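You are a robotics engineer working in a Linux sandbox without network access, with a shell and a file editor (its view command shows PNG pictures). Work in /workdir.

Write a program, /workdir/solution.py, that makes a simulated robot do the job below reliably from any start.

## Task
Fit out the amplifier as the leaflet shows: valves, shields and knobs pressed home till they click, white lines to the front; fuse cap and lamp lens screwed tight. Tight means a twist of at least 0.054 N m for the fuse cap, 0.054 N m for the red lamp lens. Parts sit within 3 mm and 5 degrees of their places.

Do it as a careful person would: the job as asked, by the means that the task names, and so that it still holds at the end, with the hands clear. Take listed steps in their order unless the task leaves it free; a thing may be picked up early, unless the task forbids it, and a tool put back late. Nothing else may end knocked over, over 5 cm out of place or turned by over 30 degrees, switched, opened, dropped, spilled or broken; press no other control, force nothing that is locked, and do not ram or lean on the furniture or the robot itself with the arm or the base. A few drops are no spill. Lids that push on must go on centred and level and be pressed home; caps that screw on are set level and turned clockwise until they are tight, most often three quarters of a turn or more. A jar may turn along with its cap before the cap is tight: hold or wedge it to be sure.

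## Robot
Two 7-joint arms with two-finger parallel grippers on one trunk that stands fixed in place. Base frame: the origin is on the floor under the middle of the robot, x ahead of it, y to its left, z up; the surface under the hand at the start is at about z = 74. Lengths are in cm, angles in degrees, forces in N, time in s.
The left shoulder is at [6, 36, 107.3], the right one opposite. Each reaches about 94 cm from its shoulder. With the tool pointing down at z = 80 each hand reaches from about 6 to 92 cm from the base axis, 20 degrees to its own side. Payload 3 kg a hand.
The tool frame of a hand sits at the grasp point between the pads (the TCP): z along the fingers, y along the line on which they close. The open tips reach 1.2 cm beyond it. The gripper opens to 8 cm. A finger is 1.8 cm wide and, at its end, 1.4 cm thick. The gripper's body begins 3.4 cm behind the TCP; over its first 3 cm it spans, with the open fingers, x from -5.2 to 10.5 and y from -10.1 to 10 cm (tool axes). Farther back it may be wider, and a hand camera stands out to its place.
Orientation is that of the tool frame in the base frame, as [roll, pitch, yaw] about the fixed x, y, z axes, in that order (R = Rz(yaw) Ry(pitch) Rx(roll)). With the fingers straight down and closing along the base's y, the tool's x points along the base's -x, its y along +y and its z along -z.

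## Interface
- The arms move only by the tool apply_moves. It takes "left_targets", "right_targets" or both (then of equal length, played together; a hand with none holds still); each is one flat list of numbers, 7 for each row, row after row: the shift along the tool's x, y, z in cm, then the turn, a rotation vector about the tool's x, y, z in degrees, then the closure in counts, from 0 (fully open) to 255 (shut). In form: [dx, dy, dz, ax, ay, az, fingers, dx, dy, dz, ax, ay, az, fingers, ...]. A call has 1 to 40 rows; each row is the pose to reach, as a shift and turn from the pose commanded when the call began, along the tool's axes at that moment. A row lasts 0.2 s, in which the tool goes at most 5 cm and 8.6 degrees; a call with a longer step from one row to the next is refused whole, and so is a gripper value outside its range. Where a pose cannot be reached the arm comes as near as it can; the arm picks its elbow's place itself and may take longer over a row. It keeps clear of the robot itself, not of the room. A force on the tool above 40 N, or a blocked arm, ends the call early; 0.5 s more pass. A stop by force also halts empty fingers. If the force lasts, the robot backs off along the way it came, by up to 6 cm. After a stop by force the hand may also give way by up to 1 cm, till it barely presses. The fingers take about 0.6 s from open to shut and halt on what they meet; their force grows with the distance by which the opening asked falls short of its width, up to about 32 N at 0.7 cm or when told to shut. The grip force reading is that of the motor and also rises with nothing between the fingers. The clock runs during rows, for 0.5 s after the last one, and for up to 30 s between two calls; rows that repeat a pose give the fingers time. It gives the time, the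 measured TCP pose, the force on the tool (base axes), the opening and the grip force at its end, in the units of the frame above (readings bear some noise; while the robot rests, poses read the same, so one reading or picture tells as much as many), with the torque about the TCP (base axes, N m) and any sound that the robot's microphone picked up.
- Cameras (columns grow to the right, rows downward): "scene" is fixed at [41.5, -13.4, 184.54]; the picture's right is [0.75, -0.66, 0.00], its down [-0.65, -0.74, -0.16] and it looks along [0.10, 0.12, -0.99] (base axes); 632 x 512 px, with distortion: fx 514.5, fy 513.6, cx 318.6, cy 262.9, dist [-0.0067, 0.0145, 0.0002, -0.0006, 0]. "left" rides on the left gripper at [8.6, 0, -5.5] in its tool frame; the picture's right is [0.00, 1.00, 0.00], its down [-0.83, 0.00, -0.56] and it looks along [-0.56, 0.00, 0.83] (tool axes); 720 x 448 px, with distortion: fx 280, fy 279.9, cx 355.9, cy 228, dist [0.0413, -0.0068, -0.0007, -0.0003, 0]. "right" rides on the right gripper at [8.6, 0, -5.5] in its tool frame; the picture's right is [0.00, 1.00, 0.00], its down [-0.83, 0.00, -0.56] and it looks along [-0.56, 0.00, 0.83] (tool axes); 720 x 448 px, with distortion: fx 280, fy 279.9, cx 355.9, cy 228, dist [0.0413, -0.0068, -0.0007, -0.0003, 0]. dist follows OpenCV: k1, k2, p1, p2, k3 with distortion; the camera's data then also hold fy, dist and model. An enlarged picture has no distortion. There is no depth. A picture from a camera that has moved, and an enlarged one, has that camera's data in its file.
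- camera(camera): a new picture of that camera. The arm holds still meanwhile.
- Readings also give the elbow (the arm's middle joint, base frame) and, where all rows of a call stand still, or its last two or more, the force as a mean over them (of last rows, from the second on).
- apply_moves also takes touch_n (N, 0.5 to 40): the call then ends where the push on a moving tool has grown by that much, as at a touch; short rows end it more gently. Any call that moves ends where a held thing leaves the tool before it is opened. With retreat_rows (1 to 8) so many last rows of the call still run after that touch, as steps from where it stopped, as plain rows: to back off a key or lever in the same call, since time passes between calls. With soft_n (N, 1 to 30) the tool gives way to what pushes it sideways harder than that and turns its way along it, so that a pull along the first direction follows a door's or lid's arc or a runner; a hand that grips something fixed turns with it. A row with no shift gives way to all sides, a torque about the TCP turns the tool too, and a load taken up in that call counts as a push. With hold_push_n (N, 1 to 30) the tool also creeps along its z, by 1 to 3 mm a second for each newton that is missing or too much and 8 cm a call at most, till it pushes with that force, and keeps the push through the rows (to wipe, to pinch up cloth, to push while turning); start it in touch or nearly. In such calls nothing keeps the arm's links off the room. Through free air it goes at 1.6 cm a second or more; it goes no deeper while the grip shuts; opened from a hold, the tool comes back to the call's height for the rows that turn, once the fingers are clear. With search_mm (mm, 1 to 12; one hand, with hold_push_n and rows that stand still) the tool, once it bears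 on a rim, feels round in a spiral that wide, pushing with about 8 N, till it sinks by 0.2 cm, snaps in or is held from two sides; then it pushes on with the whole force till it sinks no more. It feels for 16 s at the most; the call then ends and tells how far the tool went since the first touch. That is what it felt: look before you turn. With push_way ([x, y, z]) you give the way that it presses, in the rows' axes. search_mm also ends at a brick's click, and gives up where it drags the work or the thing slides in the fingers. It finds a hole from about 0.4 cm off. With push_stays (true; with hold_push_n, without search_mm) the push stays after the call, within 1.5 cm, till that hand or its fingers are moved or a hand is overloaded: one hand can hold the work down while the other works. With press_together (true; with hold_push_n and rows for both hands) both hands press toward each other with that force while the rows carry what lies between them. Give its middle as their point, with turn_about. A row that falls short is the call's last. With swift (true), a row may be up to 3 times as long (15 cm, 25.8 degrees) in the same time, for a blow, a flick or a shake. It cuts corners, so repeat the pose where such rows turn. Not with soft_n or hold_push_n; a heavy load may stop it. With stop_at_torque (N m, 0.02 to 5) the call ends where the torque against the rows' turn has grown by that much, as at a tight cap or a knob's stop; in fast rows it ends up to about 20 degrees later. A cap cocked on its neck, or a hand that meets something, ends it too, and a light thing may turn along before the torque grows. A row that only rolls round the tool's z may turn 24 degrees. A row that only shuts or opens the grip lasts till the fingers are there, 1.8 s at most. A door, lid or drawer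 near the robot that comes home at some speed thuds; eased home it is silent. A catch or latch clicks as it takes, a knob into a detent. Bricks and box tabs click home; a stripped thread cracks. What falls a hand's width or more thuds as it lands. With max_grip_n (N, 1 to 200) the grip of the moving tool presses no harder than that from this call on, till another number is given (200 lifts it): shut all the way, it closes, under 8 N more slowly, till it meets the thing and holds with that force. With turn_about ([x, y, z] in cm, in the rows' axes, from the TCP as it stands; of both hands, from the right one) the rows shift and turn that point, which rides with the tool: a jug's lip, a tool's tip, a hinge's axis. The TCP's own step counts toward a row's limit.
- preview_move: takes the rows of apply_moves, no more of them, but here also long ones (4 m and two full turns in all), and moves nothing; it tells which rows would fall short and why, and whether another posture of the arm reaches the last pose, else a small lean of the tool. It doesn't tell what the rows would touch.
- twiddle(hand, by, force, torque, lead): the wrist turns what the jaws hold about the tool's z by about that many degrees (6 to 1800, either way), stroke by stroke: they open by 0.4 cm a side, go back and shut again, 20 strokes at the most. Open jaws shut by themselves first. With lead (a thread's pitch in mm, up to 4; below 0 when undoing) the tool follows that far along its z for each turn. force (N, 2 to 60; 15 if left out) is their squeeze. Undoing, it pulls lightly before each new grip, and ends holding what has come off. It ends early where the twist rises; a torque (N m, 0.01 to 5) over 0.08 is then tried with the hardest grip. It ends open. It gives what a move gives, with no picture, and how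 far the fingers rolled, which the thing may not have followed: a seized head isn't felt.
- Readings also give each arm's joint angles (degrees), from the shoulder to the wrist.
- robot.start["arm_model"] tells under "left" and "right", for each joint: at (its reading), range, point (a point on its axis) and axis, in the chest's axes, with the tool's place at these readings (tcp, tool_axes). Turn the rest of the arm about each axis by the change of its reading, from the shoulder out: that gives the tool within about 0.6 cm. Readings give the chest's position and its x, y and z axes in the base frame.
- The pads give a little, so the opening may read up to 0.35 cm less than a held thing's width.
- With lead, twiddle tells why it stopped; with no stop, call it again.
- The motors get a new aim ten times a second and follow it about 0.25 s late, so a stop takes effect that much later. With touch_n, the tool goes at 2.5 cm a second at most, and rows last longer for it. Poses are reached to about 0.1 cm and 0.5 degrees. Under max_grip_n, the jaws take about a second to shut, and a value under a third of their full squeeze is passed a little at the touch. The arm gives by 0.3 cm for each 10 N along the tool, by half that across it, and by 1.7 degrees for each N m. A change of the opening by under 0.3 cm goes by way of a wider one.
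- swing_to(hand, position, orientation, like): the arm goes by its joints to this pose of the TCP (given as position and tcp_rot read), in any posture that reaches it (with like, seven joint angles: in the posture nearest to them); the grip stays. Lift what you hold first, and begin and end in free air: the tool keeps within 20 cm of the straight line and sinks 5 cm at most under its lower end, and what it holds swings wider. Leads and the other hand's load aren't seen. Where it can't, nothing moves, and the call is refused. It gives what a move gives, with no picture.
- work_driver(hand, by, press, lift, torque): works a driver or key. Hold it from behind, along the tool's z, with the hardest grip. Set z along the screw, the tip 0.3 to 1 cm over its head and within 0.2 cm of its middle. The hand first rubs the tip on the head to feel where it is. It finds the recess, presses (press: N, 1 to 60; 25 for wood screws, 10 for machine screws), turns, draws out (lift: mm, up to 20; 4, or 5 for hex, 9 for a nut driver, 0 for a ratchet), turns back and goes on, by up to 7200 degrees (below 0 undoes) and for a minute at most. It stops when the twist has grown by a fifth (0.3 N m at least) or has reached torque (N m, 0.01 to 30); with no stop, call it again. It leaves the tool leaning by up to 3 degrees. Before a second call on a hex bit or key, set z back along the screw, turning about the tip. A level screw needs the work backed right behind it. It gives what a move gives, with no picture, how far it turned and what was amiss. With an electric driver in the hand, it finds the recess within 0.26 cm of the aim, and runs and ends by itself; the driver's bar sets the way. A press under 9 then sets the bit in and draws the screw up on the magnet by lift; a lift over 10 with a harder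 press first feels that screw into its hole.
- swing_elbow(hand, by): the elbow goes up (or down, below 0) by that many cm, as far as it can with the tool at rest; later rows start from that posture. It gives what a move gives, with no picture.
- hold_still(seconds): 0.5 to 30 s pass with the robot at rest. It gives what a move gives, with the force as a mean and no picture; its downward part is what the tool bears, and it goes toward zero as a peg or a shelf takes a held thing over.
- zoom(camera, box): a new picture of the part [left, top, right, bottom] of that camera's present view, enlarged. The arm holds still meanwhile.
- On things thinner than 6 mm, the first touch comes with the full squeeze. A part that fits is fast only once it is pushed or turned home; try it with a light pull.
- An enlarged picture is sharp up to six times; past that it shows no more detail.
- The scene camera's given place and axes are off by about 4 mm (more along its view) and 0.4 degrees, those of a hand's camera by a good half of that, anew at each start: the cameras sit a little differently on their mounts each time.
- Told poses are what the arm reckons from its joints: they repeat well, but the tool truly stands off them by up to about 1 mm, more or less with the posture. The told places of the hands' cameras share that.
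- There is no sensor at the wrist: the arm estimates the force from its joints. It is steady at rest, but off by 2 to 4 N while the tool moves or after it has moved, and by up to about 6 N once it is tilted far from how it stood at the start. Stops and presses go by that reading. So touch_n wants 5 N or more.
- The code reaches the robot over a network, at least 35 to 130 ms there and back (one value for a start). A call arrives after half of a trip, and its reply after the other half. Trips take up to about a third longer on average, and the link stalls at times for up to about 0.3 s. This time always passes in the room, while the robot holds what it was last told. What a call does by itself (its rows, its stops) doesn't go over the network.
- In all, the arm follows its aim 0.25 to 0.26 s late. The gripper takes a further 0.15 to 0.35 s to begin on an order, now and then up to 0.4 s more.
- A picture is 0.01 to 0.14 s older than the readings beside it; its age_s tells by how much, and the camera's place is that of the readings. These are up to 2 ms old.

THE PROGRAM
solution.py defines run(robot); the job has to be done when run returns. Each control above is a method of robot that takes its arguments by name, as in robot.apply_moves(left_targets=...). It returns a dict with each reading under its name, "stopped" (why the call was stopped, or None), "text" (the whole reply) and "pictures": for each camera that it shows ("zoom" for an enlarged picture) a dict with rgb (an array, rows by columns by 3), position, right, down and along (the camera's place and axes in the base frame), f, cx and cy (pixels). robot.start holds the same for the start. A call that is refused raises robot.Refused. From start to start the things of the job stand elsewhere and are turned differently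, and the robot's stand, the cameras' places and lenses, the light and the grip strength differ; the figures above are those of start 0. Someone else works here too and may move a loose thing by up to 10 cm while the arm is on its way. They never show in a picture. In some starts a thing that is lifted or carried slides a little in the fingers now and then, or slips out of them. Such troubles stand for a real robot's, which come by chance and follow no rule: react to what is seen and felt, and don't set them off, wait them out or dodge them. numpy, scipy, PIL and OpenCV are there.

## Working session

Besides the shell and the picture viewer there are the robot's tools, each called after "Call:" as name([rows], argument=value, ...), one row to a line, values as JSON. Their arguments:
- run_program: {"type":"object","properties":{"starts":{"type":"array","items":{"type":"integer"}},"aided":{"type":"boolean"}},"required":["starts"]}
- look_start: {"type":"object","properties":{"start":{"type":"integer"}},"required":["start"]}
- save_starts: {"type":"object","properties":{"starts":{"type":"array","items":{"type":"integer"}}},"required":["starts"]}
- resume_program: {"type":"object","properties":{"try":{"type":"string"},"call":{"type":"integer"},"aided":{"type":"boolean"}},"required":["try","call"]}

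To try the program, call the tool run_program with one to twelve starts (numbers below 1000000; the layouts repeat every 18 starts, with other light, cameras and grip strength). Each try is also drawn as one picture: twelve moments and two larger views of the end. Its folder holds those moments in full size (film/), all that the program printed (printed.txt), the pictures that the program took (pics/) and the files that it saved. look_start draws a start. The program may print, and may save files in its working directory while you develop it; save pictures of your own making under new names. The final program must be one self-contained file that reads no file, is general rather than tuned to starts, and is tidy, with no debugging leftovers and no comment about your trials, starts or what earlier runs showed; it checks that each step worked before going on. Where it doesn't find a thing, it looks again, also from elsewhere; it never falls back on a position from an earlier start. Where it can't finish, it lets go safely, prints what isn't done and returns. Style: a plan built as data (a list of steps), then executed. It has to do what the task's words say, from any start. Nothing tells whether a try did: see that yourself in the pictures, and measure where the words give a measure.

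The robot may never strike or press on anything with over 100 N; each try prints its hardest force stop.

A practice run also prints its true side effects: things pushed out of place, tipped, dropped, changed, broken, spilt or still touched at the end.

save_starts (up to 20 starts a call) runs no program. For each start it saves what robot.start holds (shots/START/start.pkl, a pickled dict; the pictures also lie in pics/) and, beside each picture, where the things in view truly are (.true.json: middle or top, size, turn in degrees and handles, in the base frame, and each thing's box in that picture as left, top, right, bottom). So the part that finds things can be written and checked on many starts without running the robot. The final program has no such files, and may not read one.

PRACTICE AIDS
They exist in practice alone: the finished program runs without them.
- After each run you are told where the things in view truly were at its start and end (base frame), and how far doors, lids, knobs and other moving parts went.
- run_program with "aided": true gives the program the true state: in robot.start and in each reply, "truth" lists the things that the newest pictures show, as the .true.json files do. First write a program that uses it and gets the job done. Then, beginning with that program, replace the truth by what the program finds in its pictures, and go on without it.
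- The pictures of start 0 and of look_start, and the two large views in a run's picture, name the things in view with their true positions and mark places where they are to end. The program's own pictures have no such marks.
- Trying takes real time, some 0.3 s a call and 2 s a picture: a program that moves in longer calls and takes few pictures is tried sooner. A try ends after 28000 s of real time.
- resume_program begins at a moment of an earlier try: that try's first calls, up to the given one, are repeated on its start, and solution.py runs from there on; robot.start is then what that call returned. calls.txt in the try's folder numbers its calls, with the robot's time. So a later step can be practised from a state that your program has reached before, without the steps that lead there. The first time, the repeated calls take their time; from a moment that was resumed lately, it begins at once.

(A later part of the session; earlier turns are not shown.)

```bash
cd /workdir && cat src/30_arm.py src/40_grasp.py
```

```text
# ---------------------------------------------------------------- the arms

UPPER_ARM, FOREARM = 32.65, 39.25
WRIST_BACK, WRIST_ASIDE = 20.7, 8.8


def shell(low, high, pitch, radius):
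    """Balls (x, y, z, radius) on the faces of a box."""
    lines = [np.linspace(a, b, math.ceil((b - a) / pitch) + 1) for a, b in zip(low, high)]
    points = np.stack(np.meshgrid(*lines), -1).reshape(-1, 3)
    points = points[(np.isclose(points, low) | np.isclose(points, high)).any(1)]
    return np.c_[points, np.full(len(points), radius)]


def hand_balls(gap):
    """The hand's shape in tool axes, without the fingers' very ends, which may go near the floor."""
    finger = shell((-0.9, 0, -3.4), (0.9, 1.45, 0.5), 0.75, 0.1)
    finger[:, 1] = gap / 2 + finger[:, 1] * np.interp(finger[:, 2], (-2.3, -0.5), (1.76, 1.0))
    camera = shell((0, -1.3, -2.3), (2.8, 1.3, 0), 1.0, 0.3)
    camera[:, :3] = camera[:, :3] @ about_y(-34).T + (7.15, 0, -6.45)
    stalk = np.linspace((2.8, 0, -9.3, 1.1), (8.0, 0, -7.4, 1.1), 6)
    wrist = [(0, 0, z, 5.2) for z in (-13.5, -16.5, -20.0)]
    sides = [(0, y, z, 2.9) for y in np.linspace(-7.6, 7.6, 9) for z in (-7.0, -9.5)]
    return np.vstack([finger, finger * (1, -1, 1, 1), camera, stalk, wrist, sides,
                      shell((-1.9, -10.1, -5.6), (1.9, 10.1, -3.4), 1.1, 0.3),
                      shell((-5.2, -1.6, -8.15), (-2.95, 1.6, -4.45), 1.2, 0.3)])


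def load_balls(kind, grip):
    """A held part's shape about the grasp point, in base axes."""
    return np.array([(*(way[:2] * kind.radius), -grip, 0.0) for way in heading(np.arange(0.0, 360, 30))])


class Arm:
    """One arm with its gripper and its camera."""

    def __init__(self, robot, side, readings):
        self.robot, self.side, self.readings = robot, side, readings
        self.sign = 1.0 if side == "left" else -1.0
        self.shoulder = np.array([6.0, 36.0 * self.sign, 107.3])
        self.parking = Pose(np.array([42.0, 44.0 * self.sign, 104.0]))
        self.posture = self.read("joint angles")
        self.amp = None
        self.opening = FULL_GAP
        self.clicked = False
        self.aim = Pose(np.zeros(3))
        self.resync()
        picture = readings["pictures"][side]
        self.mount = np.r_[self.pose.from_base(picture["position"]) - CAMERA, 0, 0, 0]
        self.whole = View(picture, self.pose, self.gap, self.mount)

    def read(self, name):
        return np.array(self.readings[f"{self.side}_{name}"], float)

    def note(self, reply):
        """Keep a reply's readings, and whether a part was heard to click home or to come off."""
        self.readings.update(reply)
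        for sound in re.findall(r"\b(snap|pop)\b", reply["text"]):
            self.clicked = sound == "snap"

    @property
    def pose(self):
        roll, pitch, yaw = self.read("tcp_rot")
        yaw = self.aim.yaw + wrap(yaw + 180 - self.aim.yaw)
        return Pose(self.read("position"), yaw, pitch, wrap(roll + 180))

    @property
    def gap(self):
        return float(self.read("finger_gap"))

    @property
    def force(self):
        return self.read("ft_force")

    @property
    def twist(self):
        return float(-self.read("ft_torque") @ self.pose.axes[:, 2])

    def wrist(self, pose):
        """The middle of the wrist at a pose, and the way from the tool's axis to it."""
        along = pose.axes[:, 2]
        behind = pose.point - WRIST_BACK * along
        back = self.shoulder - behind
        aside = unit(back - (back @ along) * along)
        return behind + WRIST_ASIDE * aside, aside

    def wind(self, pose):
        """The same pose with the yaw by which the wrist gets there."""
        middle = bearing(self.wrist(pose)[0] - self.shoulder) - 45.0 * self.sign
        return replace(pose, yaw=middle + wrap(pose.yaw - middle))

    def slack(self, pose):
        """How much farther the arm could stretch at a pose; negative if it can't get there."""
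        wrist, aside = self.wrist(pose)
        rough = pose.yaw - bearing(wrist - self.shoulder)
        wound = rough + wrap(bearing(aside @ pose.axes) - rough)
        if not -190 < self.sign * wound < 100:
            return -10.0
        reach = wrist - self.shoulder
        span = float(np.linalg.norm(reach))
        crook = math.acos(np.clip((span ** 2 + FOREARM ** 2 - UPPER_ARM ** 2) / (2 * span * FOREARM), -1, 1))
        forearm_slant = math.acos(-reach[2] / span) - crook
        hand_slant = math.atan2(pose.axes[:, 2] @ unit(reach * (1, 1, 0)), -pose.axes[2, 2])
        other_hand = math.dist((wrist - WRIST_ASIDE * aside)[:2], self.parking.point[:2] * (1, -1))
        return min(UPPER_ARM + FOREARM - span, span - 26.0, other_hand - 21.0,
                   math.degrees(forearm_slant - hand_slant) / 2 + 2.5)

    @property
    def contorted(self):
        joints = self.read("joint angles")
        return abs(joints[2]) > 40 or abs(joints[4]) > 100

    def straighten(self):
        """Bring the parked arm back to its first posture."""
        try:
            self.note(self.robot.swing_to(hand=self.side, position=self.parking.point.tolist(),
                                          orientation=[180.0, 0.0, 180.0], like=self.posture.tolist()))
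        except self.robot.Refused as refusal:
            print(f"The {self.side} arm keeps its posture: {refusal}")
        self.resync()

    def room_at(self, poses, gap, solids, load=np.zeros((0, 4))):
        """For each pose, the least room about the hand, its load and the forearm."""
        hand, centres = hand_balls(gap), []
        for pose in poses:
            wrist, aside = self.wrist(pose)
            across = 7.0 * np.cross(aside, pose.axes[:, 2])
            forearm = [wrist + far * unit(self.shoulder - wrist) + side * across
                       for far in (0, 9) for side in (-1, 0, 1)]
            centres.append(np.vstack([pose.to_base(hand[:, :3]), pose.point + load[:, :3], forearm]))
        return clearance(np.array(centres), np.r_[hand[:, 3], load[:, 3], [6.0] * 6], solids)

    def send(self, poses, **options):
        """Play poses, one a row, and note where the hand is told to be afterwards."""
        closure = 255.0 * (1 - self.opening / FULL_GAP)
        rows = []
        for pose in poses:
            turn = Rotation.from_matrix(self.aim.axes.T @ pose.axes).as_rotvec(degrees=True)
            rows += [*((pose.point - self.aim.point) @ self.aim.axes), *turn, closure]
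        reply = self.robot.apply_moves(**{f"{self.side}_targets": [float(v) for v in rows]}, **options)
        self.note(reply)
        self.aim = poses[-1]
        if "out of reach" in reply["text"]:
            reply["stopped"] = reply["stopped"] or "out of reach"
        if reply["stopped"]:
            self.resync()
        return reply

    def resync(self):
        self.aim = self.pose

    def glide(self, *goals, pace=3.0, **options):
        """Go through poses in straight lines, easing into and out of each."""
        poses, start = [], self.aim
        for goal in goals:
            turn = math.hypot(goal.yaw - start.yaw, goal.lean - start.lean, goal.roll - start.roll)
            length = np.linalg.norm(goal.point - start.point)
            count = max(1, math.ceil(1.5 * max(length / pace, turn / 7.5)))
            shares = np.arange(1, count + 1) / count
            poses += [start.toward(goal, s * s * (3 - 2 * s)) for s in shares]
            start = goal
        for first in range(0, len(poses), 40):
            reply = self.send(poses[first:first + 40], **options)
            if reply["stopped"]:
                break
        return reply

    def move(self, *goals, pace=3.0):
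        """Glide through free air, and make sure that the hand got there."""
        stopped = self.glide(*goals, pace=pace)["stopped"]
        self.resync()
        if stopped or np.linalg.norm(self.aim.point - goals[-1].point) > 1.5:
            raise Trouble(f"the {self.side} hand was held up ({stopped})")

    def settle(self, goal, within=0.03):
        """Correct the hand's pose till it reads as the goal."""
        for _ in range(4):
            self.rest()
            self.resync()
            turn = Rotation.from_matrix(self.aim.axes.T @ goal.axes).magnitude()
            if np.abs(goal.point - self.aim.point).max() < within and math.degrees(turn) < 0.3:
                return
            self.glide(goal)

    def route(self, goal, gap, solids, load=np.zeros((0, 4))):
        """Corners of a free way to a pose: up, across and down."""
        start = self.aim
        for height in (10.0, 14.0, 18.0, 22.0, 27.0, 32.0):
            for inward in (0.0, 7.0, 15.0):
                level = max(TABLE + height, min(start.point[2], goal.point[2]))
                ends = [pose.raised(max(level - pose.point[2], 0.0)) for pose in (start, goal)]
                drawn = [pose.shifted(inward * unit((self.shoulder - pose.point) * (1, 1, 0)))
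                         if np.linalg.norm(self.wrist(pose)[0] - self.shoulder) > 55 else pose
                         for pose in ends]
                corners = [ends[0], *drawn, ends[1]]
                poses = [a.toward(b, share) for a, b, count in zip(corners, corners[1:], (6, 48, 6))
                         for share in np.linspace(0, 1, count)]
                if (min(map(self.slack, poses)) > 0.3
                        and self.room_at(poses, gap, solids, load).min() >= AMPLE_ROOM):
                    return corners + [goal]
        raise Trouble(f"the {self.side} hand has no free way")

    def set_fingers(self, opening, squeeze=FULL_SQUEEZE):
        self.opening = float(np.clip(opening, 0.0, FULL_GAP))
        return self.send([self.aim], max_grip_n=squeeze)

    def narrow(self, opening):
        """Close the fingers slowly to an opening."""
        while self.opening > opening + 0.01:
            self.set_fingers(opening if self.opening < opening + 0.8 else self.opening - 0.45)

    def holds(self, kind):
        return 1.2 * kind.radius < self.gap < 2 * kind.radius + 0.45

    def ease_off(self):
        """Take all but a light push off what the hand bears on."""
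        self.send([self.aim.raised(max(self.pose.point[2] - self.aim.point[2] - 0.12, 0.0))])

    def rest(self, seconds=0.5):
        self.note(self.robot.hold_still(seconds=seconds))

    def look(self):
        picture = self.robot.camera(camera=self.side)["pictures"][self.side]
        self.whole = View(picture, self.pose, self.gap, self.mount)
        return self.whole

    def look_at(self, point, radius):
        """An enlarged picture of a ball about a point."""
        whole = self.whole
        point = whole.hand.to_base(self.pose.from_base(point))
        depth = max((point - whole.eye) @ whole.axes[:, 2], 1.0)
        half = whole.size * np.clip(radius * whole.focal[0] / depth / whole.size[1], 1 / 12, 1 / 2.4)
        middle = np.clip(whole.project(point), half, whole.size - half)
        box = [int(v) for v in (*(middle - half), *(middle + half))]
        picture = self.robot.zoom(camera=self.side, box=box)["pictures"]["zoom"]
        return View(picture, self.pose, self.gap, self.mount)


# ---------------------------------------------------------------- choosing grasps

YAW_STEP = 5.0
YAWS = np.arange(-180.0, 180.0, YAW_STEP)
LEANS = np.arange(-45.0, 46.0, 5.0)
FINGER_PLAY = 0.9


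def grip_height(kind, lean):
    """The grasp point's height above a part's foot."""
    return kind.tips + 1.2 * math.cos(math.radians(lean)) + 0.9 * abs(math.sin(math.radians(lean)))


def grasp(arm, kind, place, yaw, lean):
    """The pose that holds a part whose foot and turn are those of a frame."""
    return arm.wind(Pose(place.origin + UP * grip_height(kind, lean), place.yaw + yaw, lean))


def open_gap(kind):
    return 2 * kind.radius + FINGER_PLAY


def clear_height(kind):
    """How far the hand rises from a grasp to be clear of the part."""
    return kind.height - kind.tips + 1.7


def ease(arm, kind, place, solids):
    """For each yaw and lean, how easily the arm holds a part there: up to 1, below 0 not at all."""
    poses = [grasp(arm, kind, place, yaw, lean) for yaw in YAWS for lean in LEANS]
    marks = np.array([min(arm.slack(pose) - 1.2, 5.0) / 5.0 for pose in poses])
    reached = np.flatnonzero(marks > 0)
    if len(reached):
        room = arm.room_at([poses[i] for i in reached], open_gap(kind), solids)
        marks[reached] = np.minimum(marks[reached], (room - 0.1) / 0.7)
    return marks.reshape(len(YAWS), len(LEANS))


def merit(first, second):
    """How good a grasp is that has these eases at its two ends; 0 if it can't be."""
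    least = np.minimum(first, second)
    worth = 1 + np.sqrt(np.maximum(least, 0)) + 0.15 * (first + second) - 0.011 * np.abs(LEANS)
    return np.where(least > 0, worth, 0.0)


def easiest(marks):
    """For each lean, the index of the easiest yaw; of equals, the one that faces the front."""
    return np.argmax(marks - 0.0004 * np.abs(YAWS)[:, None], 0)


def sweeps(marks):
    """For each yaw and lean, how far the hand can turn clockwise from there with room to spare."""
    free = marks > 0.25
    going, sweep = free.copy(), np.zeros(marks.shape)
    for step in range(1, 25):
        going &= np.roll(free, step, 0)
        sweep += YAW_STEP * going
    return sweep


@dataclass
class Carry:
    """One grasp of a part: the arm's poses at its two ends, and where the part is to stand."""
    arm: Arm
    part: Part
    pick: Pose
    place: Pose
    goal: Frame
    opening: float
    merit: float = 0.0
    sweep: float = 0.0      # how far the hand can turn the part clockwise at its goal


def plain_carry(arm, part, goal, room, turning=False):
    """The best way to bring a part to a goal in one grasp; its merit is 0 if there is none."""
    kind, solids = part.kind, room.solids(part)
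    here, there = ease(arm, kind, part.frame, solids), ease(arm, kind, goal, solids)
    sweep = sweeps(there)
    if turning:
        there = np.minimum(there, (sweep - 25) / 40)
    first, second = [easiest(merit(here, there))] * 2 if kind.keyed else (easiest(here), easiest(there))
    columns = np.arange(len(LEANS))
    merits = merit(here[first, columns], there[second, columns])
    j = np.argmax(merits)
    return Carry(arm, part, grasp(arm, kind, part.frame, YAWS[first[j]], LEANS[j]),
                 grasp(arm, kind, goal, YAWS[second[j]], LEANS[j]), goal, open_gap(kind),
                 merits[j], sweep[second[j], j])


def raking_carry(arm, part, goal, room):
    """A way to get a part out of an awkward place: one wide open finger rakes it into the hand."""
    kind, solids = part.kind, room.solids(part)
    limits = np.array([180.0, 45.0, 5.0, FULL_GAP / 2 - kind.radius - 0.35, 0.35, 0.45])
    lowest = -limits * (1, 1, 1, 1, 1, 0)
    dice = np.random.default_rng(0)

    def pose(yaw, lean, roll, aside, ahead, higher):
        point = Frame(part.foot, yaw).to_base([ahead, aside, grip_height(kind, lean) + higher + abs(roll) / 40])
        return arm.wind(Pose(point, yaw, lean, roll))

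    tries = dice.uniform(lowest, limits, (5000, 6))
    for spread in 0.8 ** np.arange(14):
        poses = [pose(*values) for values in tries]
        marks = np.minimum(arm.room_at(poses, FULL_GAP, solids), [0.7 * arm.slack(p) - 0.2 for p in poses])
        order = np.argsort(np.abs(tries / limits) @ (0, 0.1, 0.05, 0.05, 0.05, 0.05) - np.minimum(marks, 0.6))
        pick, mark, best = poses[order[0]], marks[order[0]], tries[order[:25]]
        jitter = dice.normal(size=(300, 6)) * (10, 6, 3, 0.8, 0.2, 0.15) * spread
        tries = np.clip(np.vstack([best, np.repeat(best, 12, 0) + jitter]), lowest, limits)
    yaw = YAWS[easiest(ease(arm, kind, goal, solids))[np.argmin(np.abs(LEANS - pick.lean))]] + goal.yaw
    hold = Frame(part.foot, pick.yaw).from_base(pick.point) * (1, 0, 1)
    place = arm.wind(Pose(Frame(goal.origin, yaw).to_base(hold), yaw, pick.lean))
    return Carry(arm, part, pick, place, Frame(goal.origin, part.turn + yaw - pick.yaw), FULL_GAP, max(mark, 0.0))


def free_spots(room):
    """Places on the table, well apart, at which a part can be set down to be taken anew."""
    points = room.amp.at(-8, -18, 0).to_base(grid(14, 24, 1.0)).reshape(-1, 3)
    space = np.min([solid.distance(points) - 0.8 * min(solid.frame.origin[2] - TABLE, 6.0)
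                    for solid in room.solids()], 0)
    spots = []
    while len(spots) < 6 and space.max() > 1.5:
        spots.append(Frame(points[space.argmax()], room.amp.yaw))
        space[np.linalg.norm(points - spots[-1].origin, axis=1) < 11] = 0
    return spots
```

```bash
cd /workdir && cat src/50_job.py src/60_fit.py src/90_plan.py
```

```text
# ---------------------------------------------------------------- the job

# Hand poses (x, y, height above the table, yaw, lean) from which the whole table is seen.
LOOKOUTS = {"right": ((44, -18, 32, 0, -30), (58, -25, 32, 0, -20), (78, -30, 32, 0, -10),
                      (80, -18, 32, 90, -10), (62, -5, 30, 0, -20)),
            "left": ((44, 18, 32, 0, -30), (55, 35, 36, 0, -15), (76, 26, 32, 0, -10),
                     (80, 20, 32, -90, -10), (64, 5, 30, 0, -20))}
# Yaws (of the right hand), leans and distances from which the sockets are seen closely.
SOCKET_GAZES = ((0, -25, 22), (-50, -10, 20), (0, 15, 17), (0, -5, 15), (60, -10, 20), (120, -5, 19), (170, 0, 18))
ATTEMPTS = 6


def gaze(point, yaw, lean, distance):
    """The hand pose from which the camera sees a point, clear of the fingers."""
    axes = Pose(point, yaw, lean).axes
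    return Pose(point - axes @ (CAMERA + distance * about_y(-25) @ UP), yaw, lean)


class Job:
    """The two arms, what they know of the room, and the moves that all steps share."""

    def __init__(self, robot):
        readings = dict(robot.start)
        self.arms = [Arm(robot, side, readings) for side in ("right", "left")]
        self.room = Room()
        self.overviews = {}
        self.held = None

    def travel(self, arm, pose, opening=None):
        """Bring one hand to a pose, with the other one out of its way; the fingers move up in the air."""
        for other in self.arms:
            if other is not arm:
                self.park(other)
        if self.held:
            load = load_balls(self.held.part.kind, self.held.place.point[2] - self.held.goal.origin[2] + 0.5)
            arm.move(*arm.route(pose, arm.gap, self.room.solids(self.held.part), load))
            return
        if arm.contorted:
            self.park(arm)
        opening = opening or arm.opening
        corners = arm.route(pose, max(opening, arm.gap), self.room.solids())
        if opening > arm.opening:
            arm.move(corners.pop(0))
        arm.opening = opening
        arm.move(*corners)

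    def park(self, arm):
        if np.linalg.norm(arm.aim.point - arm.parking.point) > 2.0:
            arm.move(*arm.route(arm.parking, arm.gap, self.room.solids()))
            if abs(arm.read("joint angles")[2]) > 15 or arm.contorted:
                arm.straighten()

    def look_from(self, arm, pose):
        self.travel(arm, pose, FULL_GAP)
        arm.rest()
        return arm.look()

    def look_about(self, arm, shift):
        """Wide views of the arm's side of the table."""
        views = []
        for x, y, height, yaw, lean in LOOKOUTS[arm.side]:
            poses = [Pose(np.array([x + ahead, y, TABLE + height]) + shift, yaw, lean)
                     for ahead in sorted(range(-12, 13), key=abs)]
            views.append(self.look_from(arm, max(poses, key=lambda pose: min(arm.slack(pose), 0.6))))
        return views

    def vantages(self, arm, point, lean, without=None):
        """Poses all round from which an arm's camera sees a point; those in front of it come first."""
        poses, solids = [], self.room.solids(without)
        for yaw in sorted(range(-180, 180, 20), key=abs):
            for distance in (20.0, 26.0):
                pose = arm.wind(gaze(point, yaw, lean, distance))
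                ray = np.linspace(point, pose.to_base(CAMERA), 30)[2:]
                if (arm.slack(pose) > 1.0 and arm.room_at([pose], FULL_GAP, solids)[0] >= AMPLE_ROOM
                        and min(solid.distance(ray).min() for solid in solids) > 0):
                    poses.append(pose)
                    break
        return poses

    def gauge(self, arm, shift):
        """Let an arm find the amplifier and the seat of its own camera; gives its wide views."""
        wide, close = self.look_about(arm, shift), []
        amp = spot_amplifier(wide[-1], (68, 0))
        if amp is None:
            raise Trouble("the amplifier is not seen")
        self.room.amp = amp
        self.room.leaflet = self.room.leaflet or spot_leaflet(wide, amp)
        for yaw, lean, distance in SOCKET_GAZES:
            pose = gaze(amp.to_base([-2.0, 3.0 * arm.sign, DECK]), -arm.sign * yaw, lean, distance)
            pose = pose.raised(max(TABLE + 15.0 - pose.point[2], 0.0))
            if arm.slack(pose) > 1.0:
                close.append(self.look_from(arm, pose))
        arm.amp, arm.mount = calibrate(close, wide, amp, arm.mount)
        self.room.amp = arm.amp
        self.overviews[arm] = wide + close[:1]
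        return wide

    def survey(self, wanted):
        """Find everything on the table; what is missed is looked for again from elsewhere."""
        for shift in ((0, 0, 0), (-3, 4, -3), (-2, -5, 3)):
            try:
                self.room = room = Room()
                views = [view for arm in self.arms for view in self.gauge(arm, shift)]
                room.leaflet = spot_leaflet(views, room.amp)
                rack = spot_rack(views[-4:])
                room.rack = rack and fit_rack(views[-4:], rack, [], 1.5)
                if room.rack is None or room.leaflet is None:
                    raise Trouble("the rack or the leaflet is not seen")
                room.parts = [Part(kind, room.rack.to_base(place), room.rack.yaw) for kind, *place in RACK_PLACES]
                room.move_rack(fit_rack(views[-4:], room.rack, [part.shape for part in room.parts], 0.5) or room.rack)
                room.clutter = spot_clutter(views, room.solids())
                self.list_parts(views, wanted)
                return
            except Trouble as trouble:
                print(f"Looking again: {trouble}.")
        raise Trouble("the things of the job were not found")

    def list_parts(self, views, wanted):
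        """Note anew the loose parts on the table, as many of each kind as are wanted."""
        room = self.room
        room.parts = [part for part in room.parts if part.fitted or part.kind not in LOOSE_KINDS]
        for kind in (kind for kind in LOOSE_KINDS if kind in wanted):
            for _, foot in spot_parts(views, kind, room.solids())[:wanted.count(kind)]:
                turn = line_turn(views, foot + UP * kind.height)[0] if kind.keyed else 0.0
                room.parts.append(Part(kind, foot, turn))

    def choose(self, step):
        """The next carry toward a step: to its place if that can be, or else to a free spot."""
        room, turning = self.room, step.fasten is screw_tight

        def direct(parts):
            return max((plain_carry(arm, part, step.place(arm), room, turning)
                        for arm in self.arms for part in parts), key=lambda carry: carry.merit)

        parts = room.loose(step.kind)
        if not parts:
            raise Trouble(f"no {step.kind.name} is seen")
        carry = direct(parts)
        if carry.merit > 0:
            return carry, step.fasten
        spot = max(free_spots(room), key=lambda spot: direct([Part(step.kind, spot.origin, spot.yaw)]).merit)
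        for way in (plain_carry, raking_carry):
            carry = max((way(arm, part, spot, room) for arm in self.arms for part in parts),
                        key=lambda carry: carry.merit)
            if carry.merit > 0:
                return carry, set_down
        raise Trouble(f"no {step.kind.name} can be reached")

    def sight_part(self, arm, part):
        """Note a part's exact place as the hand above it sees it."""
        if part.kind in LOOSE_KINDS:
            frame = fit_part(arm.look_at(part.top, 3.5), part.kind, part.foot)
            if frame is None:
                raise Trouble(f"the {part.kind.name} is not where it was seen")
            part.foot, part.turn = frame.origin, part.turn + wrap(frame.yaw - part.turn) * part.kind.keyed
        else:
            arm.look_at((part.foot + part.top) / 2, part.kind.height / 2 + 1.0)

    def sight_turn(self, arm, part):
        """How far the white line of a part in its place is turned from the front."""
        point = part.top if part.kind is KNOB else part.foot + UP * 3.0
        poses = [pose for lean in ((-5, -15) if part.kind is KNOB else (25, 15, 5))
                 for pose in self.vantages(arm, point, lean, part) if abs(pose.yaw) <= 20]
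        if not poses:
            raise Trouble("its white line can't be looked at")
        self.travel(arm, poses[0], FULL_GAP)
        arm.rest()
        return measure_turn(arm.look_at(point, 3.0), part)

    def take_hold(self, carry, pose):
        """Bring the open fingers to a pose about a part and close them on it."""
        arm, kind = carry.arm, carry.part.kind
        if arm.glide(pose, pace=0.6, touch_n=12.0)["stopped"]:
            raise Trouble("the hand met something on its way down")
        arm.settle(pose)
        arm.narrow(open_gap(kind))
        arm.set_fingers(0.0, kind.squeeze)
        self.held = carry
        if not arm.holds(kind):
            raise Trouble("the fingers did not close on it")

    def fetch(self, carry):
        """Take a part and lift it off."""
        arm, part, kind = carry.arm, carry.part, carry.part.kind
        above = clear_height(kind)
        poses = [replace(carry.pick, lean=carry.pick.lean - 5 * k).raised(above + k)
                 for k in range(max(round(carry.pick.lean / 5), 0), -1, -1)]
        self.travel(arm, max(poses, key=lambda pose: min(arm.slack(pose), 0.6)), carry.opening)
        arm.rest()
        before = part.frame
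        self.sight_part(arm, part)
        carry.pick = carry.pick.turned(before.origin, part.turn - before.yaw).shifted(part.foot - before.origin)
        arm.move(carry.pick.raised(above), carry.pick.raised(above - 1.2))
        arm.clicked = False
        self.take_hold(carry, carry.pick)
        arm.move(carry.pick.raised(3.0), pace=0.8)
        if not arm.holds(kind):
            raise Trouble("it slipped out of the fingers")

    def release(self):
        """Let go of the held part at its goal and rise clear of it."""
        arm, part, goal = self.held.arm, self.held.part, self.held.goal
        self.held, part.foot, part.turn = None, goal.origin, goal.yaw
        arm.set_fingers(open_gap(part.kind))
        arm.resync()
        arm.move(arm.aim.raised(clear_height(part.kind)), pace=1.2)

    def carry_out(self, step, wanted):
        """Do one step of the plan, by way of a free spot if need be, and again if it fails."""
        failures = 0
        for _ in range(2 * ATTEMPTS):
            try:
                carry, finish = self.choose(step)
                self.fetch(carry)
                finish(self, carry)
                if finish is step.fasten:
                    carry.part.fitted = True
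                    return
            except Trouble as trouble:
                print(f"Trouble with the {step.kind.name}: {trouble}.")
                failures += 1
                if failures == ATTEMPTS:
                    break
                self.recover(wanted, failures)
        raise Trouble(f"the {step.kind.name} could not be fitted")

    def recover(self, wanted, failures):
        raise Trouble("no recovery")


# ---------------------------------------------------------------- ways of fitting a part

# Shifts, along the pads and across them, at which a part is tried in its place.
NEAR_PROBES = ((0.16, 0), (-0.16, 0), (0, 0.14), (0, -0.14), (0.16, 0.14), (-0.16, -0.14), (0.16, -0.14), (-0.16, 0.14))
FAR_PROBES = tuple((side * far, 0) for far in (0.33, 0.5, 0.7, 0.9) for side in (1, -1))
TURN_TOLERANCE = 3.0
THREAD_TURNS, THREAD_LENGTH = 3.0, 0.4
SCREW_SQUEEZE = 22.0
TIGHT_TWIST = 0.09


def hover(job, carry):
    """Bring the held part to just above the mouth of its place."""
    kind = carry.part.kind
    pose = carry.place.raised(kind.mouth - kind.home + 0.6)
    job.travel(carry.arm, pose.raised(0.8))
    carry.arm.move(pose, pace=0.5)
    carry.arm.settle(pose)


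def push_down(arm, seat, force, firm_below=0.0, beyond=0.6):
    """Go down toward a pose in short steps till the part clicks or bears; gives the height left."""
    arm.rest()
    idle, clicked = arm.force[2], arm.clicked
    if arm.aim.point[2] > seat.point[2] + 2.5:
        arm.glide(arm.aim.raised(seat.point[2] + 1.8 - arm.aim.point[2]), pace=0.4, touch_n=8.0)
    for _ in range(50):
        height = arm.pose.point[2] - seat.point[2]
        if (height < -beyond or arm.clicked > clicked
                or arm.force[2] - idle > (force if height < firm_below else min(force, 9.0))
                or arm.send([arm.aim.raised(-0.15)])["stopped"]):
            break
    return arm.pose.point[2] - seat.point[2]


def feel_in(job, carry, beyond=0.6):
    """Lower the held part into its place; where it meets a rim, feel about for the opening."""
    arm, kind = carry.arm, carry.part.kind
    hover(job, carry)
    seat, lowest = carry.place, math.inf
    for _ in range(30):
        height = push_down(arm, seat, kind.push, kind.entered - kind.home, beyond)
        if not arm.holds(kind):
            raise Trouble("it slipped out of the fingers")
        if arm.clicked or height < kind.entered - kind.home:
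            arm.ease_off()
            return
        if height < lowest - 0.45:
            shifts = NEAR_PROBES + FAR_PROBES * bool(kind.home + height > kind.mouth - 0.4)
            probes, lowest = [seat.shifted(about_z(seat.yaw) @ (*shift, 0)) for shift in shifts], height
        if not probes:
            break
        clear, seat = max(height, lowest) + 0.25, probes.pop(0)
        arm.glide(arm.aim.raised(seat.point[2] + clear - arm.aim.point[2]), seat.raised(clear))
    raise Trouble("it does not go into its place")


def widest_stroke(job, carry):
    """The grasp from which the hand best turns a part clockwise in its place, and how far it can."""
    arm, kind = carry.arm, carry.part.kind
    sweep = sweeps(ease(arm, kind, carry.goal, job.room.solids(carry.part)))
    i, j = np.unravel_index(np.argmax(np.maximum(sweep - 20, sweep / 10) / (10 + np.abs(LEANS))), sweep.shape)
    if not sweep[i, j]:
        return carry.place, YAW_STEP
    return grasp(arm, kind, carry.goal, YAWS[i], LEANS[j]), sweep[i, j]


def set_down(job, carry):
    job.travel(carry.arm, carry.place.raised(1.3))
    carry.arm.move(carry.place.raised(0.6), pace=0.5)
    push_down(carry.arm, carry.place, 4.5)
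    job.release()


def reseat(job, carry, angle, share):
    """Take a part anew in its place, ease it up, turn it by an angle and press it down."""
    arm, kind, axis = carry.arm, carry.part.kind, carry.goal.origin
    start, sweep = widest_stroke(job, carry)
    strokes = max(math.ceil(abs(angle) / sweep), 1)
    angle /= strokes
    start = start.turned(axis, -max(angle, 0.0) - share * (sweep - abs(angle)))
    job.travel(arm, start.raised(clear_height(kind)), open_gap(kind))
    for _ in range(strokes):
        job.take_hold(carry, start)
        arm.glide(start.raised(0.7), start.turned(axis, angle).raised(0.7), pace=0.5)
        push_down(arm, start, kind.push, firm_below=1.0, beyond=1.0)
        arm.ease_off()
        arm.set_fingers(open_gap(kind))
    job.release()


def press_home(job, carry):
    """Press a part in till it has clicked and its white line, if it has one, faces the front."""
    arm, kind = carry.arm, carry.part.kind
    feel_in(job, carry)
    job.release()
    for share in (0.5, 0.15, 0.85, 0.5, 0.0, 1.0, 0.5, None):
        turn = wrap(job.sight_turn(arm, carry.part) - carry.goal.yaw) if kind.keyed else 0.0
        if arm.clicked and abs(turn) < TURN_TOLERANCE:
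            return
        if share is not None:
            reseat(job, carry, -turn, share)
    raise Trouble("it does not click home with its line to the front")


def drop_in(job, carry):
    """Lower a part into its holder, let it drop home and feel that it stands there."""
    arm, kind = carry.arm, carry.part.kind
    feel_in(job, carry, beyond=-0.1)
    arm.set_fingers(open_gap(kind))
    job.take_hold(carry, carry.place)
    job.release()


def screw_tight(job, carry):
    """Set a part on its thread and turn it, stroke by stroke, till it holds a twist."""
    arm, kind, axis = carry.arm, carry.part.kind, carry.goal.origin
    feel_in(job, carry)
    arm.glide(arm.aim.turned(axis, -carry.sweep))
    arm.set_fingers(open_gap(kind))
    start, sweep = widest_stroke(job, carry)
    twists = []
    for turned in np.arange(carry.sweep, 360 * (THREAD_TURNS + 2), sweep):
        pose = start.raised(THREAD_LENGTH * max(1 - turned / (360 * THREAD_TURNS), 0.0))
        arm.move(pose)
        arm.set_fingers(0.0, SCREW_SQUEEZE)
        if not arm.holds(kind):
            raise Trouble("it came off its thread")
        arm.glide(pose.turned(axis, -sweep).raised(-0.05))
        arm.rest()
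        held = arm.twist
        arm.set_fingers(open_gap(kind))
        arm.rest()
        twists.append(held - arm.twist)
        if is_tight(arm, kind, turned + sweep, twists):
            job.release()
            return
    raise Trouble("it does not come tight")


# ---------------------------------------------------------------- the plan

@dataclass(frozen=True)
class Step:
    """A kind of part, its place on the amplifier and the way it is fitted there."""
    kind: Kind
    x: float
    y: float
    fasten: object

    def place(self, arm):
        return arm.amp.at(self.x, self.y, self.kind.home)


PLAN = [
    *(Step(PREAMP, VALVE_ROW, y, press_home) for y in PREAMP_SOCKETS),
    *(Step(SHIELD, VALVE_ROW, y, press_home) for y in PREAMP_SOCKETS),
    *(Step(POWER, VALVE_ROW, y, press_home) for y in OCTAL_SOCKETS[:2]),
    Step(RECTIFIER, VALVE_ROW, OCTAL_SOCKETS[2], press_home),
    Step(FUSE, FRONT_ROW, FUSE_HOLDER, drop_in),
    Step(CAP, FRONT_ROW, FUSE_HOLDER, screw_tight),
    Step(LENS, FRONT_ROW, PILOT_LAMP, screw_tight),
    *(Step(KNOB, FRONT_ROW, y, press_home) for y in SHAFTS),
]


def run(robot):
    job, to_do = Job(robot), list(PLAN)
    try:
        job.survey([step.kind for step in to_do])
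        while to_do:
            job.carry_out(to_do[0], [step.kind for step in to_do])
            to_do.pop(0)
    except (Trouble, robot.Refused) as trouble:
        print(f"Stopped: {trouble}.")
    for arm in job.arms:
        job.park(arm)
    print("Not done: " + ", ".join(step.kind.name for step in to_do) if to_do else "All parts are fitted.")
```

```bash
cd /workdir && cat build.sh && cat dev/d1.py dev/x12.py
```

```text
#!/bin/bash
cd /workdir; cat src/*.py "$@" > solution.py; cat src/*.py > dev/lib.py; python3 -m py_compile solution.py

# ---- dev hooks: log to log.txt, snaps to out.pkl
import pickle,traceback,time
np.set_printoptions(precision=2,suppress=True,linewidth=200)
TN={PREAMP:'small preamp valve',SHIELD:'valve shield',POWER:'black power valve',RECTIFIER:'red rectifier valve',FUSE:'fuse',CAP:'fuse cap',LENS:'red lamp lens',KNOB:'cream knob'}
LOG=open('log.txt','w'); OUT=[]; NC=[0]; LIMIT=[2000]
def log(*a): print(NC[0],*a,file=LOG,flush=True)
def extra(r): return [l for l in r['text'].split('\n') if not l.startswith(('left_','right_','chest','clock','left joints','right joints','stops so far')) and 'mean' not in l and l]
class Spy:
    def __init__(s,r): s.r=r; s.start=r.start; s.Refused=r.Refused; s.last=None; s.tag=''
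    def __getattr__(s,n):
        def f(**k):
            if NC[0]>LIMIT[0]: raise SystemError('watchdog')
            r=getattr(s.r,n)(**k); NC[0]+=1; s.last=r
            if n not in('camera','zoom') and extra(r): log('   !',extra(r))
            return r
        return f
def keep(a,v,p):
    OUT.append((a.robot.tag+' %d'%NC[0],dict(jpg=cv2.imencode('.jpg',np.asarray(p['rgb']),[cv2.IMWRITE_JPEG_QUALITY,96,cv2.IMWRITE_JPEG_SAMPLING_FACTOR,cv2.IMWRITE_JPEG_SAMPLING_FACTOR_444])[1],f=v.focal[0],fy=v.focal[1],cx=v.centre[0],cy=v.centre[1],dist=v.dist,tcp=v.hand.point,R=v.hand.axes,gap=v.gap,mount=a.mount,side=a.side,truth=a.robot.last.get('truth'),amp=a.amp and (a.amp.origin,a.amp.yaw)))); return v
_l,_la=Arm.look,Arm.look_at
Arm.look=lambda a:keep(a,_l(a),a.robot.last['pictures'][a.side])
Arm.look_at=lambda a,*k:keep(a,_la(a,*k),a.robot.last['pictures']['zoom'])
def true(a,kind,near,tag):
    a.robot.tag=tag+' '+kind.name[:5]; a.look_at(a.pose.point-UP*(1+2*(kind.tips>3)) if tag!='after' else near,4.5)
    a.robot.tag=''
    if 'truth' not in a.robot.last: return
    T=[t for t in a.robot.last['truth'] if t['name']==TN[kind] and np.hypot(*(np.array(t['centre'])-near)[:2])<3]
    if not T: T=[t for t in a.robot.camera(camera='scene')['truth'] if t['name']==TN[kind] and np.hypot(*(np.array(t['centre'])-near)[:2])<3]
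    for t in T[:1]: log('  T',tag,'inhand',Frame(a.pose.point,a.pose.yaw).from_base(t['centre']),'dyaw %.0f'%wrap(t['yaw']+90-a.pose.yaw),'tilt',t['tilt'],'| vs',(t['centre']-near)[:2],'foot %.1f'%(t['foot_top_z'][0]-74),'turn %.0f'%wrap(t['yaw']+90))
_f=Job.fetch
def fetch(j,c):
    log('FETCH',c.part.kind.name,c.arm.side,'m%.1f'%c.merit,c.part.foot,'turn %.0f'%c.part.turn,'yaw %.0f>%.0f lean %.0f roll %.0f open %.1f'%(c.pick.yaw,c.place.yaw,c.pick.lean,c.pick.roll,c.opening),'->',c.goal.origin,'t=%.0f'%c.arm.readings['clock'])
    c.arm.robot.tag='pre '+c.part.kind.name[:5]; _f(j,c); log('  gap',c.arm.gap,c.arm.read('grip_force'),c.arm.read('joint angles').round())
Job.fetch=fetch
_h=hover
def hover(j,c):
    _h(j,c); log('  joints',c.arm.read('joint angles').round()); true(c.arm,c.part.kind,c.goal.origin,'hover')
_p=push_down
def push_down(a,seat,force,*k,**kw):
    s=a.send; o=[]; f0=a.force
    def send(p,**k):
        r=s(p,**k); f=a.force-f0
        if np.abs(f).max()>3.5 or extra(r): o.append('%.2f[%.0f %.0f %.0f]%s'%(a.pose.point[2]-seat.point[2],*f,'*'*bool(extra(r))))
        return r
    a.send=send
    try: r=_p(a,seat,force,*k,**kw)
    finally: del a.send
    log('  push',a.clicked,*o,'end %.2f'%(a.pose.point[2]-seat.point[2])); return r
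_r=Job.release
def release(j):
    c=j.held; _r(j); c.arm.robot.tag='line '+c.part.kind.name[:5]
Job.release=release
_st=Arm.straighten
def straighten(a):
    q=a.read('joint angles'); t=a.readings['clock']; _st(a); log('  STRAIGHT',a.side,q.round(),a.read('joint angles').round(),'%.0fs'%(a.readings['clock']-t))
Arm.straighten=straighten
_s=Job.survey
def survey(j,w):
    _s(j,w)
    for a in j.arms: log(a.side,a.amp,a.mount)
    log(j.room.rack,j.room.leaflet)
Job.survey=survey
_lp=Job.list_parts
def list_parts(j,*a):
    _lp(j,*a); log('PARTS',*['%s%s/%.0f'%(p.kind.name[-3:],p.foot[:2].round(1),p.turn) for p in j.room.parts if p.kind in LOOSE_KINDS and not p.fitted])
Job.list_parts=list_parts
_print=print
def print(*a,**k):
    _print(*a,**k)
    if not k: log('PRINT',*a)
_run=run
def run(robot):
    try: _run(Spy(robot))
    except Exception as e: log(traceback.format_exc()); _print('CRASH',repr(e))
    finally: pickle.dump(OUT,open('out.pkl','wb'))
def measure_turn(view,part):
    T=[t for t in OUT[-1][1]['truth'] or [] if t['name']==TN[part.kind] and np.hypot(*(t['centre']-part.foot)[:2])<1.5]
    if not T: return 0.0
    log('  TURN',wrap(T[0]['yaw']+90),T[0]['centre'],T[0]['tilt']); return wrap(T[0]['yaw']+90)
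def is_tight(a,kind,turned,tw):
    if turned<1080+330: return False
    log('  TW',round(turned),np.round(np.array(tw)*100).astype(int).tolist()); return True
def state(j,**k):
    r=j.room; OUT.append(('state',dict(k,amp=(r.amp.origin,r.amp.yaw),rack=(r.rack.origin,r.rack.yaw),leaflet=(r.leaflet.origin,r.leaflet.yaw),mounts={a.side:a.mount for a in j.arms},parts=[(p.kind.name,p.foot,p.turn,p.fitted) for p in r.parts])))
def where(j,a,kind):
    for cam in (a.side,'scene',None):
        if cam is None: j.park(a); cam='scene'
        T=[t for t in a.robot.camera(camera=cam).get('truth',[]) if t['name']==TN[kind] and all(np.hypot(*(t['centre']-p)[:2])>1 for p in [p.foot for p in j.room.parts if p.kind is kind]+[np.array(d['centre']) for d in j.gone if d['name']==TN[kind]])]
        if T: return T[0]
def close(j,kind,p,tag):
    a=max(j.arms,key=lambda a:len(j.vantages(a,p,0))); V=j.vantages(a,p,0); S=V[:1]
    for v in j.vantages(a,p,20)+V:
        if len(S)<3 and all(abs(wrap(v.yaw-s.yaw))>=80 for s in S): S.append(v)
    a.robot.tag=tag
    for v in S: j.travel(a,v,8.); a.rest(); a.look_at(p,kind.height/2+2.5)
def block(j,kind,t): j.room.clutter.append(Solid(Frame(np.r_[t['centre'][:2],t['foot_top_z'][1]]),0,0,max(kind.radius,kind.height/2.5*(t['tilt']>20))))
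def drops(j,n):
    R=np.random.default_rng(n); r=j.room; j.gone=[]; state(j); base=list(r.clutter)
    for b,batch in enumerate([[SHIELD,KNOB,CAP,POWER,FUSE,PREAMP],[KNOB,SHIELD,KNOB,LENS,RECTIFIER,PREAMP]]):
        D=[]
        for kind in batch:
            try:
                c,f=j.choose(next(s for s in PLAN if s.kind is kind)); j.fetch(c); a=c.arm; u=R.random()
                for _ in range(200):
                    p=r.amp.to_base([R.uniform(-8,4),R.uniform(-15,15),0]) if u<.4 else c.part.foot+np.r_[R.normal(size=2)*3,0] if u<.75 else np.array([R.uniform(46,54),R.uniform(-20,20),0])
                    p[2]=74+kind.tips+R.uniform(6,20); g=a.wind(Pose(p,R.uniform(-180,180),c.pick.lean-R.uniform(5,30)))
                    if a.slack(g)>2 and a.room_at([g],5,r.solids(c.part),load_balls(kind,kind.tips+3))[0]>=1.5: break
                j.travel(a,g); j.held=None; a.set_fingers(open_gap(kind)+.6); a.rest(2); r.parts.remove(c.part); a.move(a.aim.raised(max(0,96-a.aim.point[2])))
                t=where(j,a,kind); log('  DROP',g.point,t)
                if t: j.gone.append(t); block(j,kind,t)
                D.append((kind,t,g.point))
            except Trouble as t: log('TROUBLE',t); a=c.arm; j.held=None; a.set_fingers(open_gap(kind)); a.set_fingers(open_gap(kind)); a.glide(a.aim.raised(6)); r.parts=[p for p in r.parts if p is not c.part]
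        for a in j.arms:
            a.robot.tag='again%d'%b
            for v in j.overviews[a]: j.travel(a,v.hand,8.); a.settle(v.hand,.06); a.look()
        state(j,D=[(k.name,t,g) for k,t,g in D]); keepc=r.clutter; r.clutter=list(base)
        for i,(kind,t,g) in enumerate(D):
            if t and t['centre'][2]>73: close(j,kind,np.array(t['centre']),'close%d.%d'%(b,i))
        r.clutter=keepc
    for kind in (PREAMP,POWER):
        c=max((plain_carry(a,r.loose(kind)[0],s,r) for a in j.arms for s in free_spots(r)[:3]),key=lambda c:c.merit)
        if c.merit>0: j.fetch(c); set_down(j,c); true(c.arm,kind,c.goal.origin,'after')
def full(j,n):
    i=tries=0; INJ={2:{1:100,6:170,13:25},3:{0:-15,8:-8,16:-10},8:{7:60,14:12}}.get(n,{}); state(j)
    for _ in range(32):
        if i>=len(PLAN): break
        s=PLAN[i]; c=None
        try:
            c,f=j.choose(s)
            if i in INJ and f is s.fasten:
                d=plain_carry(c.arm,c.part,Frame(c.goal.origin,INJ[i]),j.room)
                if d.merit>0: c=replace(d,goal=c.goal)
            j.fetch(c); f(j,c)
            if f is s.fasten: c.part.fitted=True; i+=1; tries=0
        except Trouble as t:
            tries+=1; print('step',i,s.kind.name,str(t)[:75])
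            if c is None: i+=1; continue
            a=c.arm; log('TROUBLE at',a.pose.point,'gap',a.gap,a.read('joint angles').round()); was=j.held; j.held=None
            a.resync(); a.set_fingers(open_gap(s.kind)); a.set_fingers(open_gap(s.kind)); a.glide(a.aim.raised(max(0,min(6,95-a.aim.point[2]))))
            views=[]
            for b in j.arms:
                b.robot.tag='again'
                for v in j.overviews[b]: j.travel(b,v.hand,8.); b.settle(v.hand,.06); views.append(b.look())
            j.gone=[]; j.room.parts.remove(c.part); t=where(j,a,s.kind); log('  NOW',t); state(j,D=[(s.kind.name,t,a.pose.point)])
            if was and t and t['centre'][2]>73: close(j,s.kind,np.array(t['centre']),'close'); block(j,s.kind,t)
            if was or tries>1 or s.kind not in LOOSE_KINDS: i+=1; tries=0
            j.list_parts(views,[s.kind for s in PLAN[i:]])
def _run(robot):
    T=[t for t in robot.start['truth'] if t['name']=='valve shield'][0]['centre']
    n=min(WORLD,key=lambda n:min(np.hypot(s[0]-T[0],s[1]-T[1]) for s in WORLD[n]['T']['valve shield']))
    j=Job(robot); robot.tag='survey'; j.survey([s.kind for s in PLAN]); LIMIT[0]=1500
    (full if n in (2,3,4,8,13) else drops)(j,n)
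    for a in j.arms: j.park(a)
```

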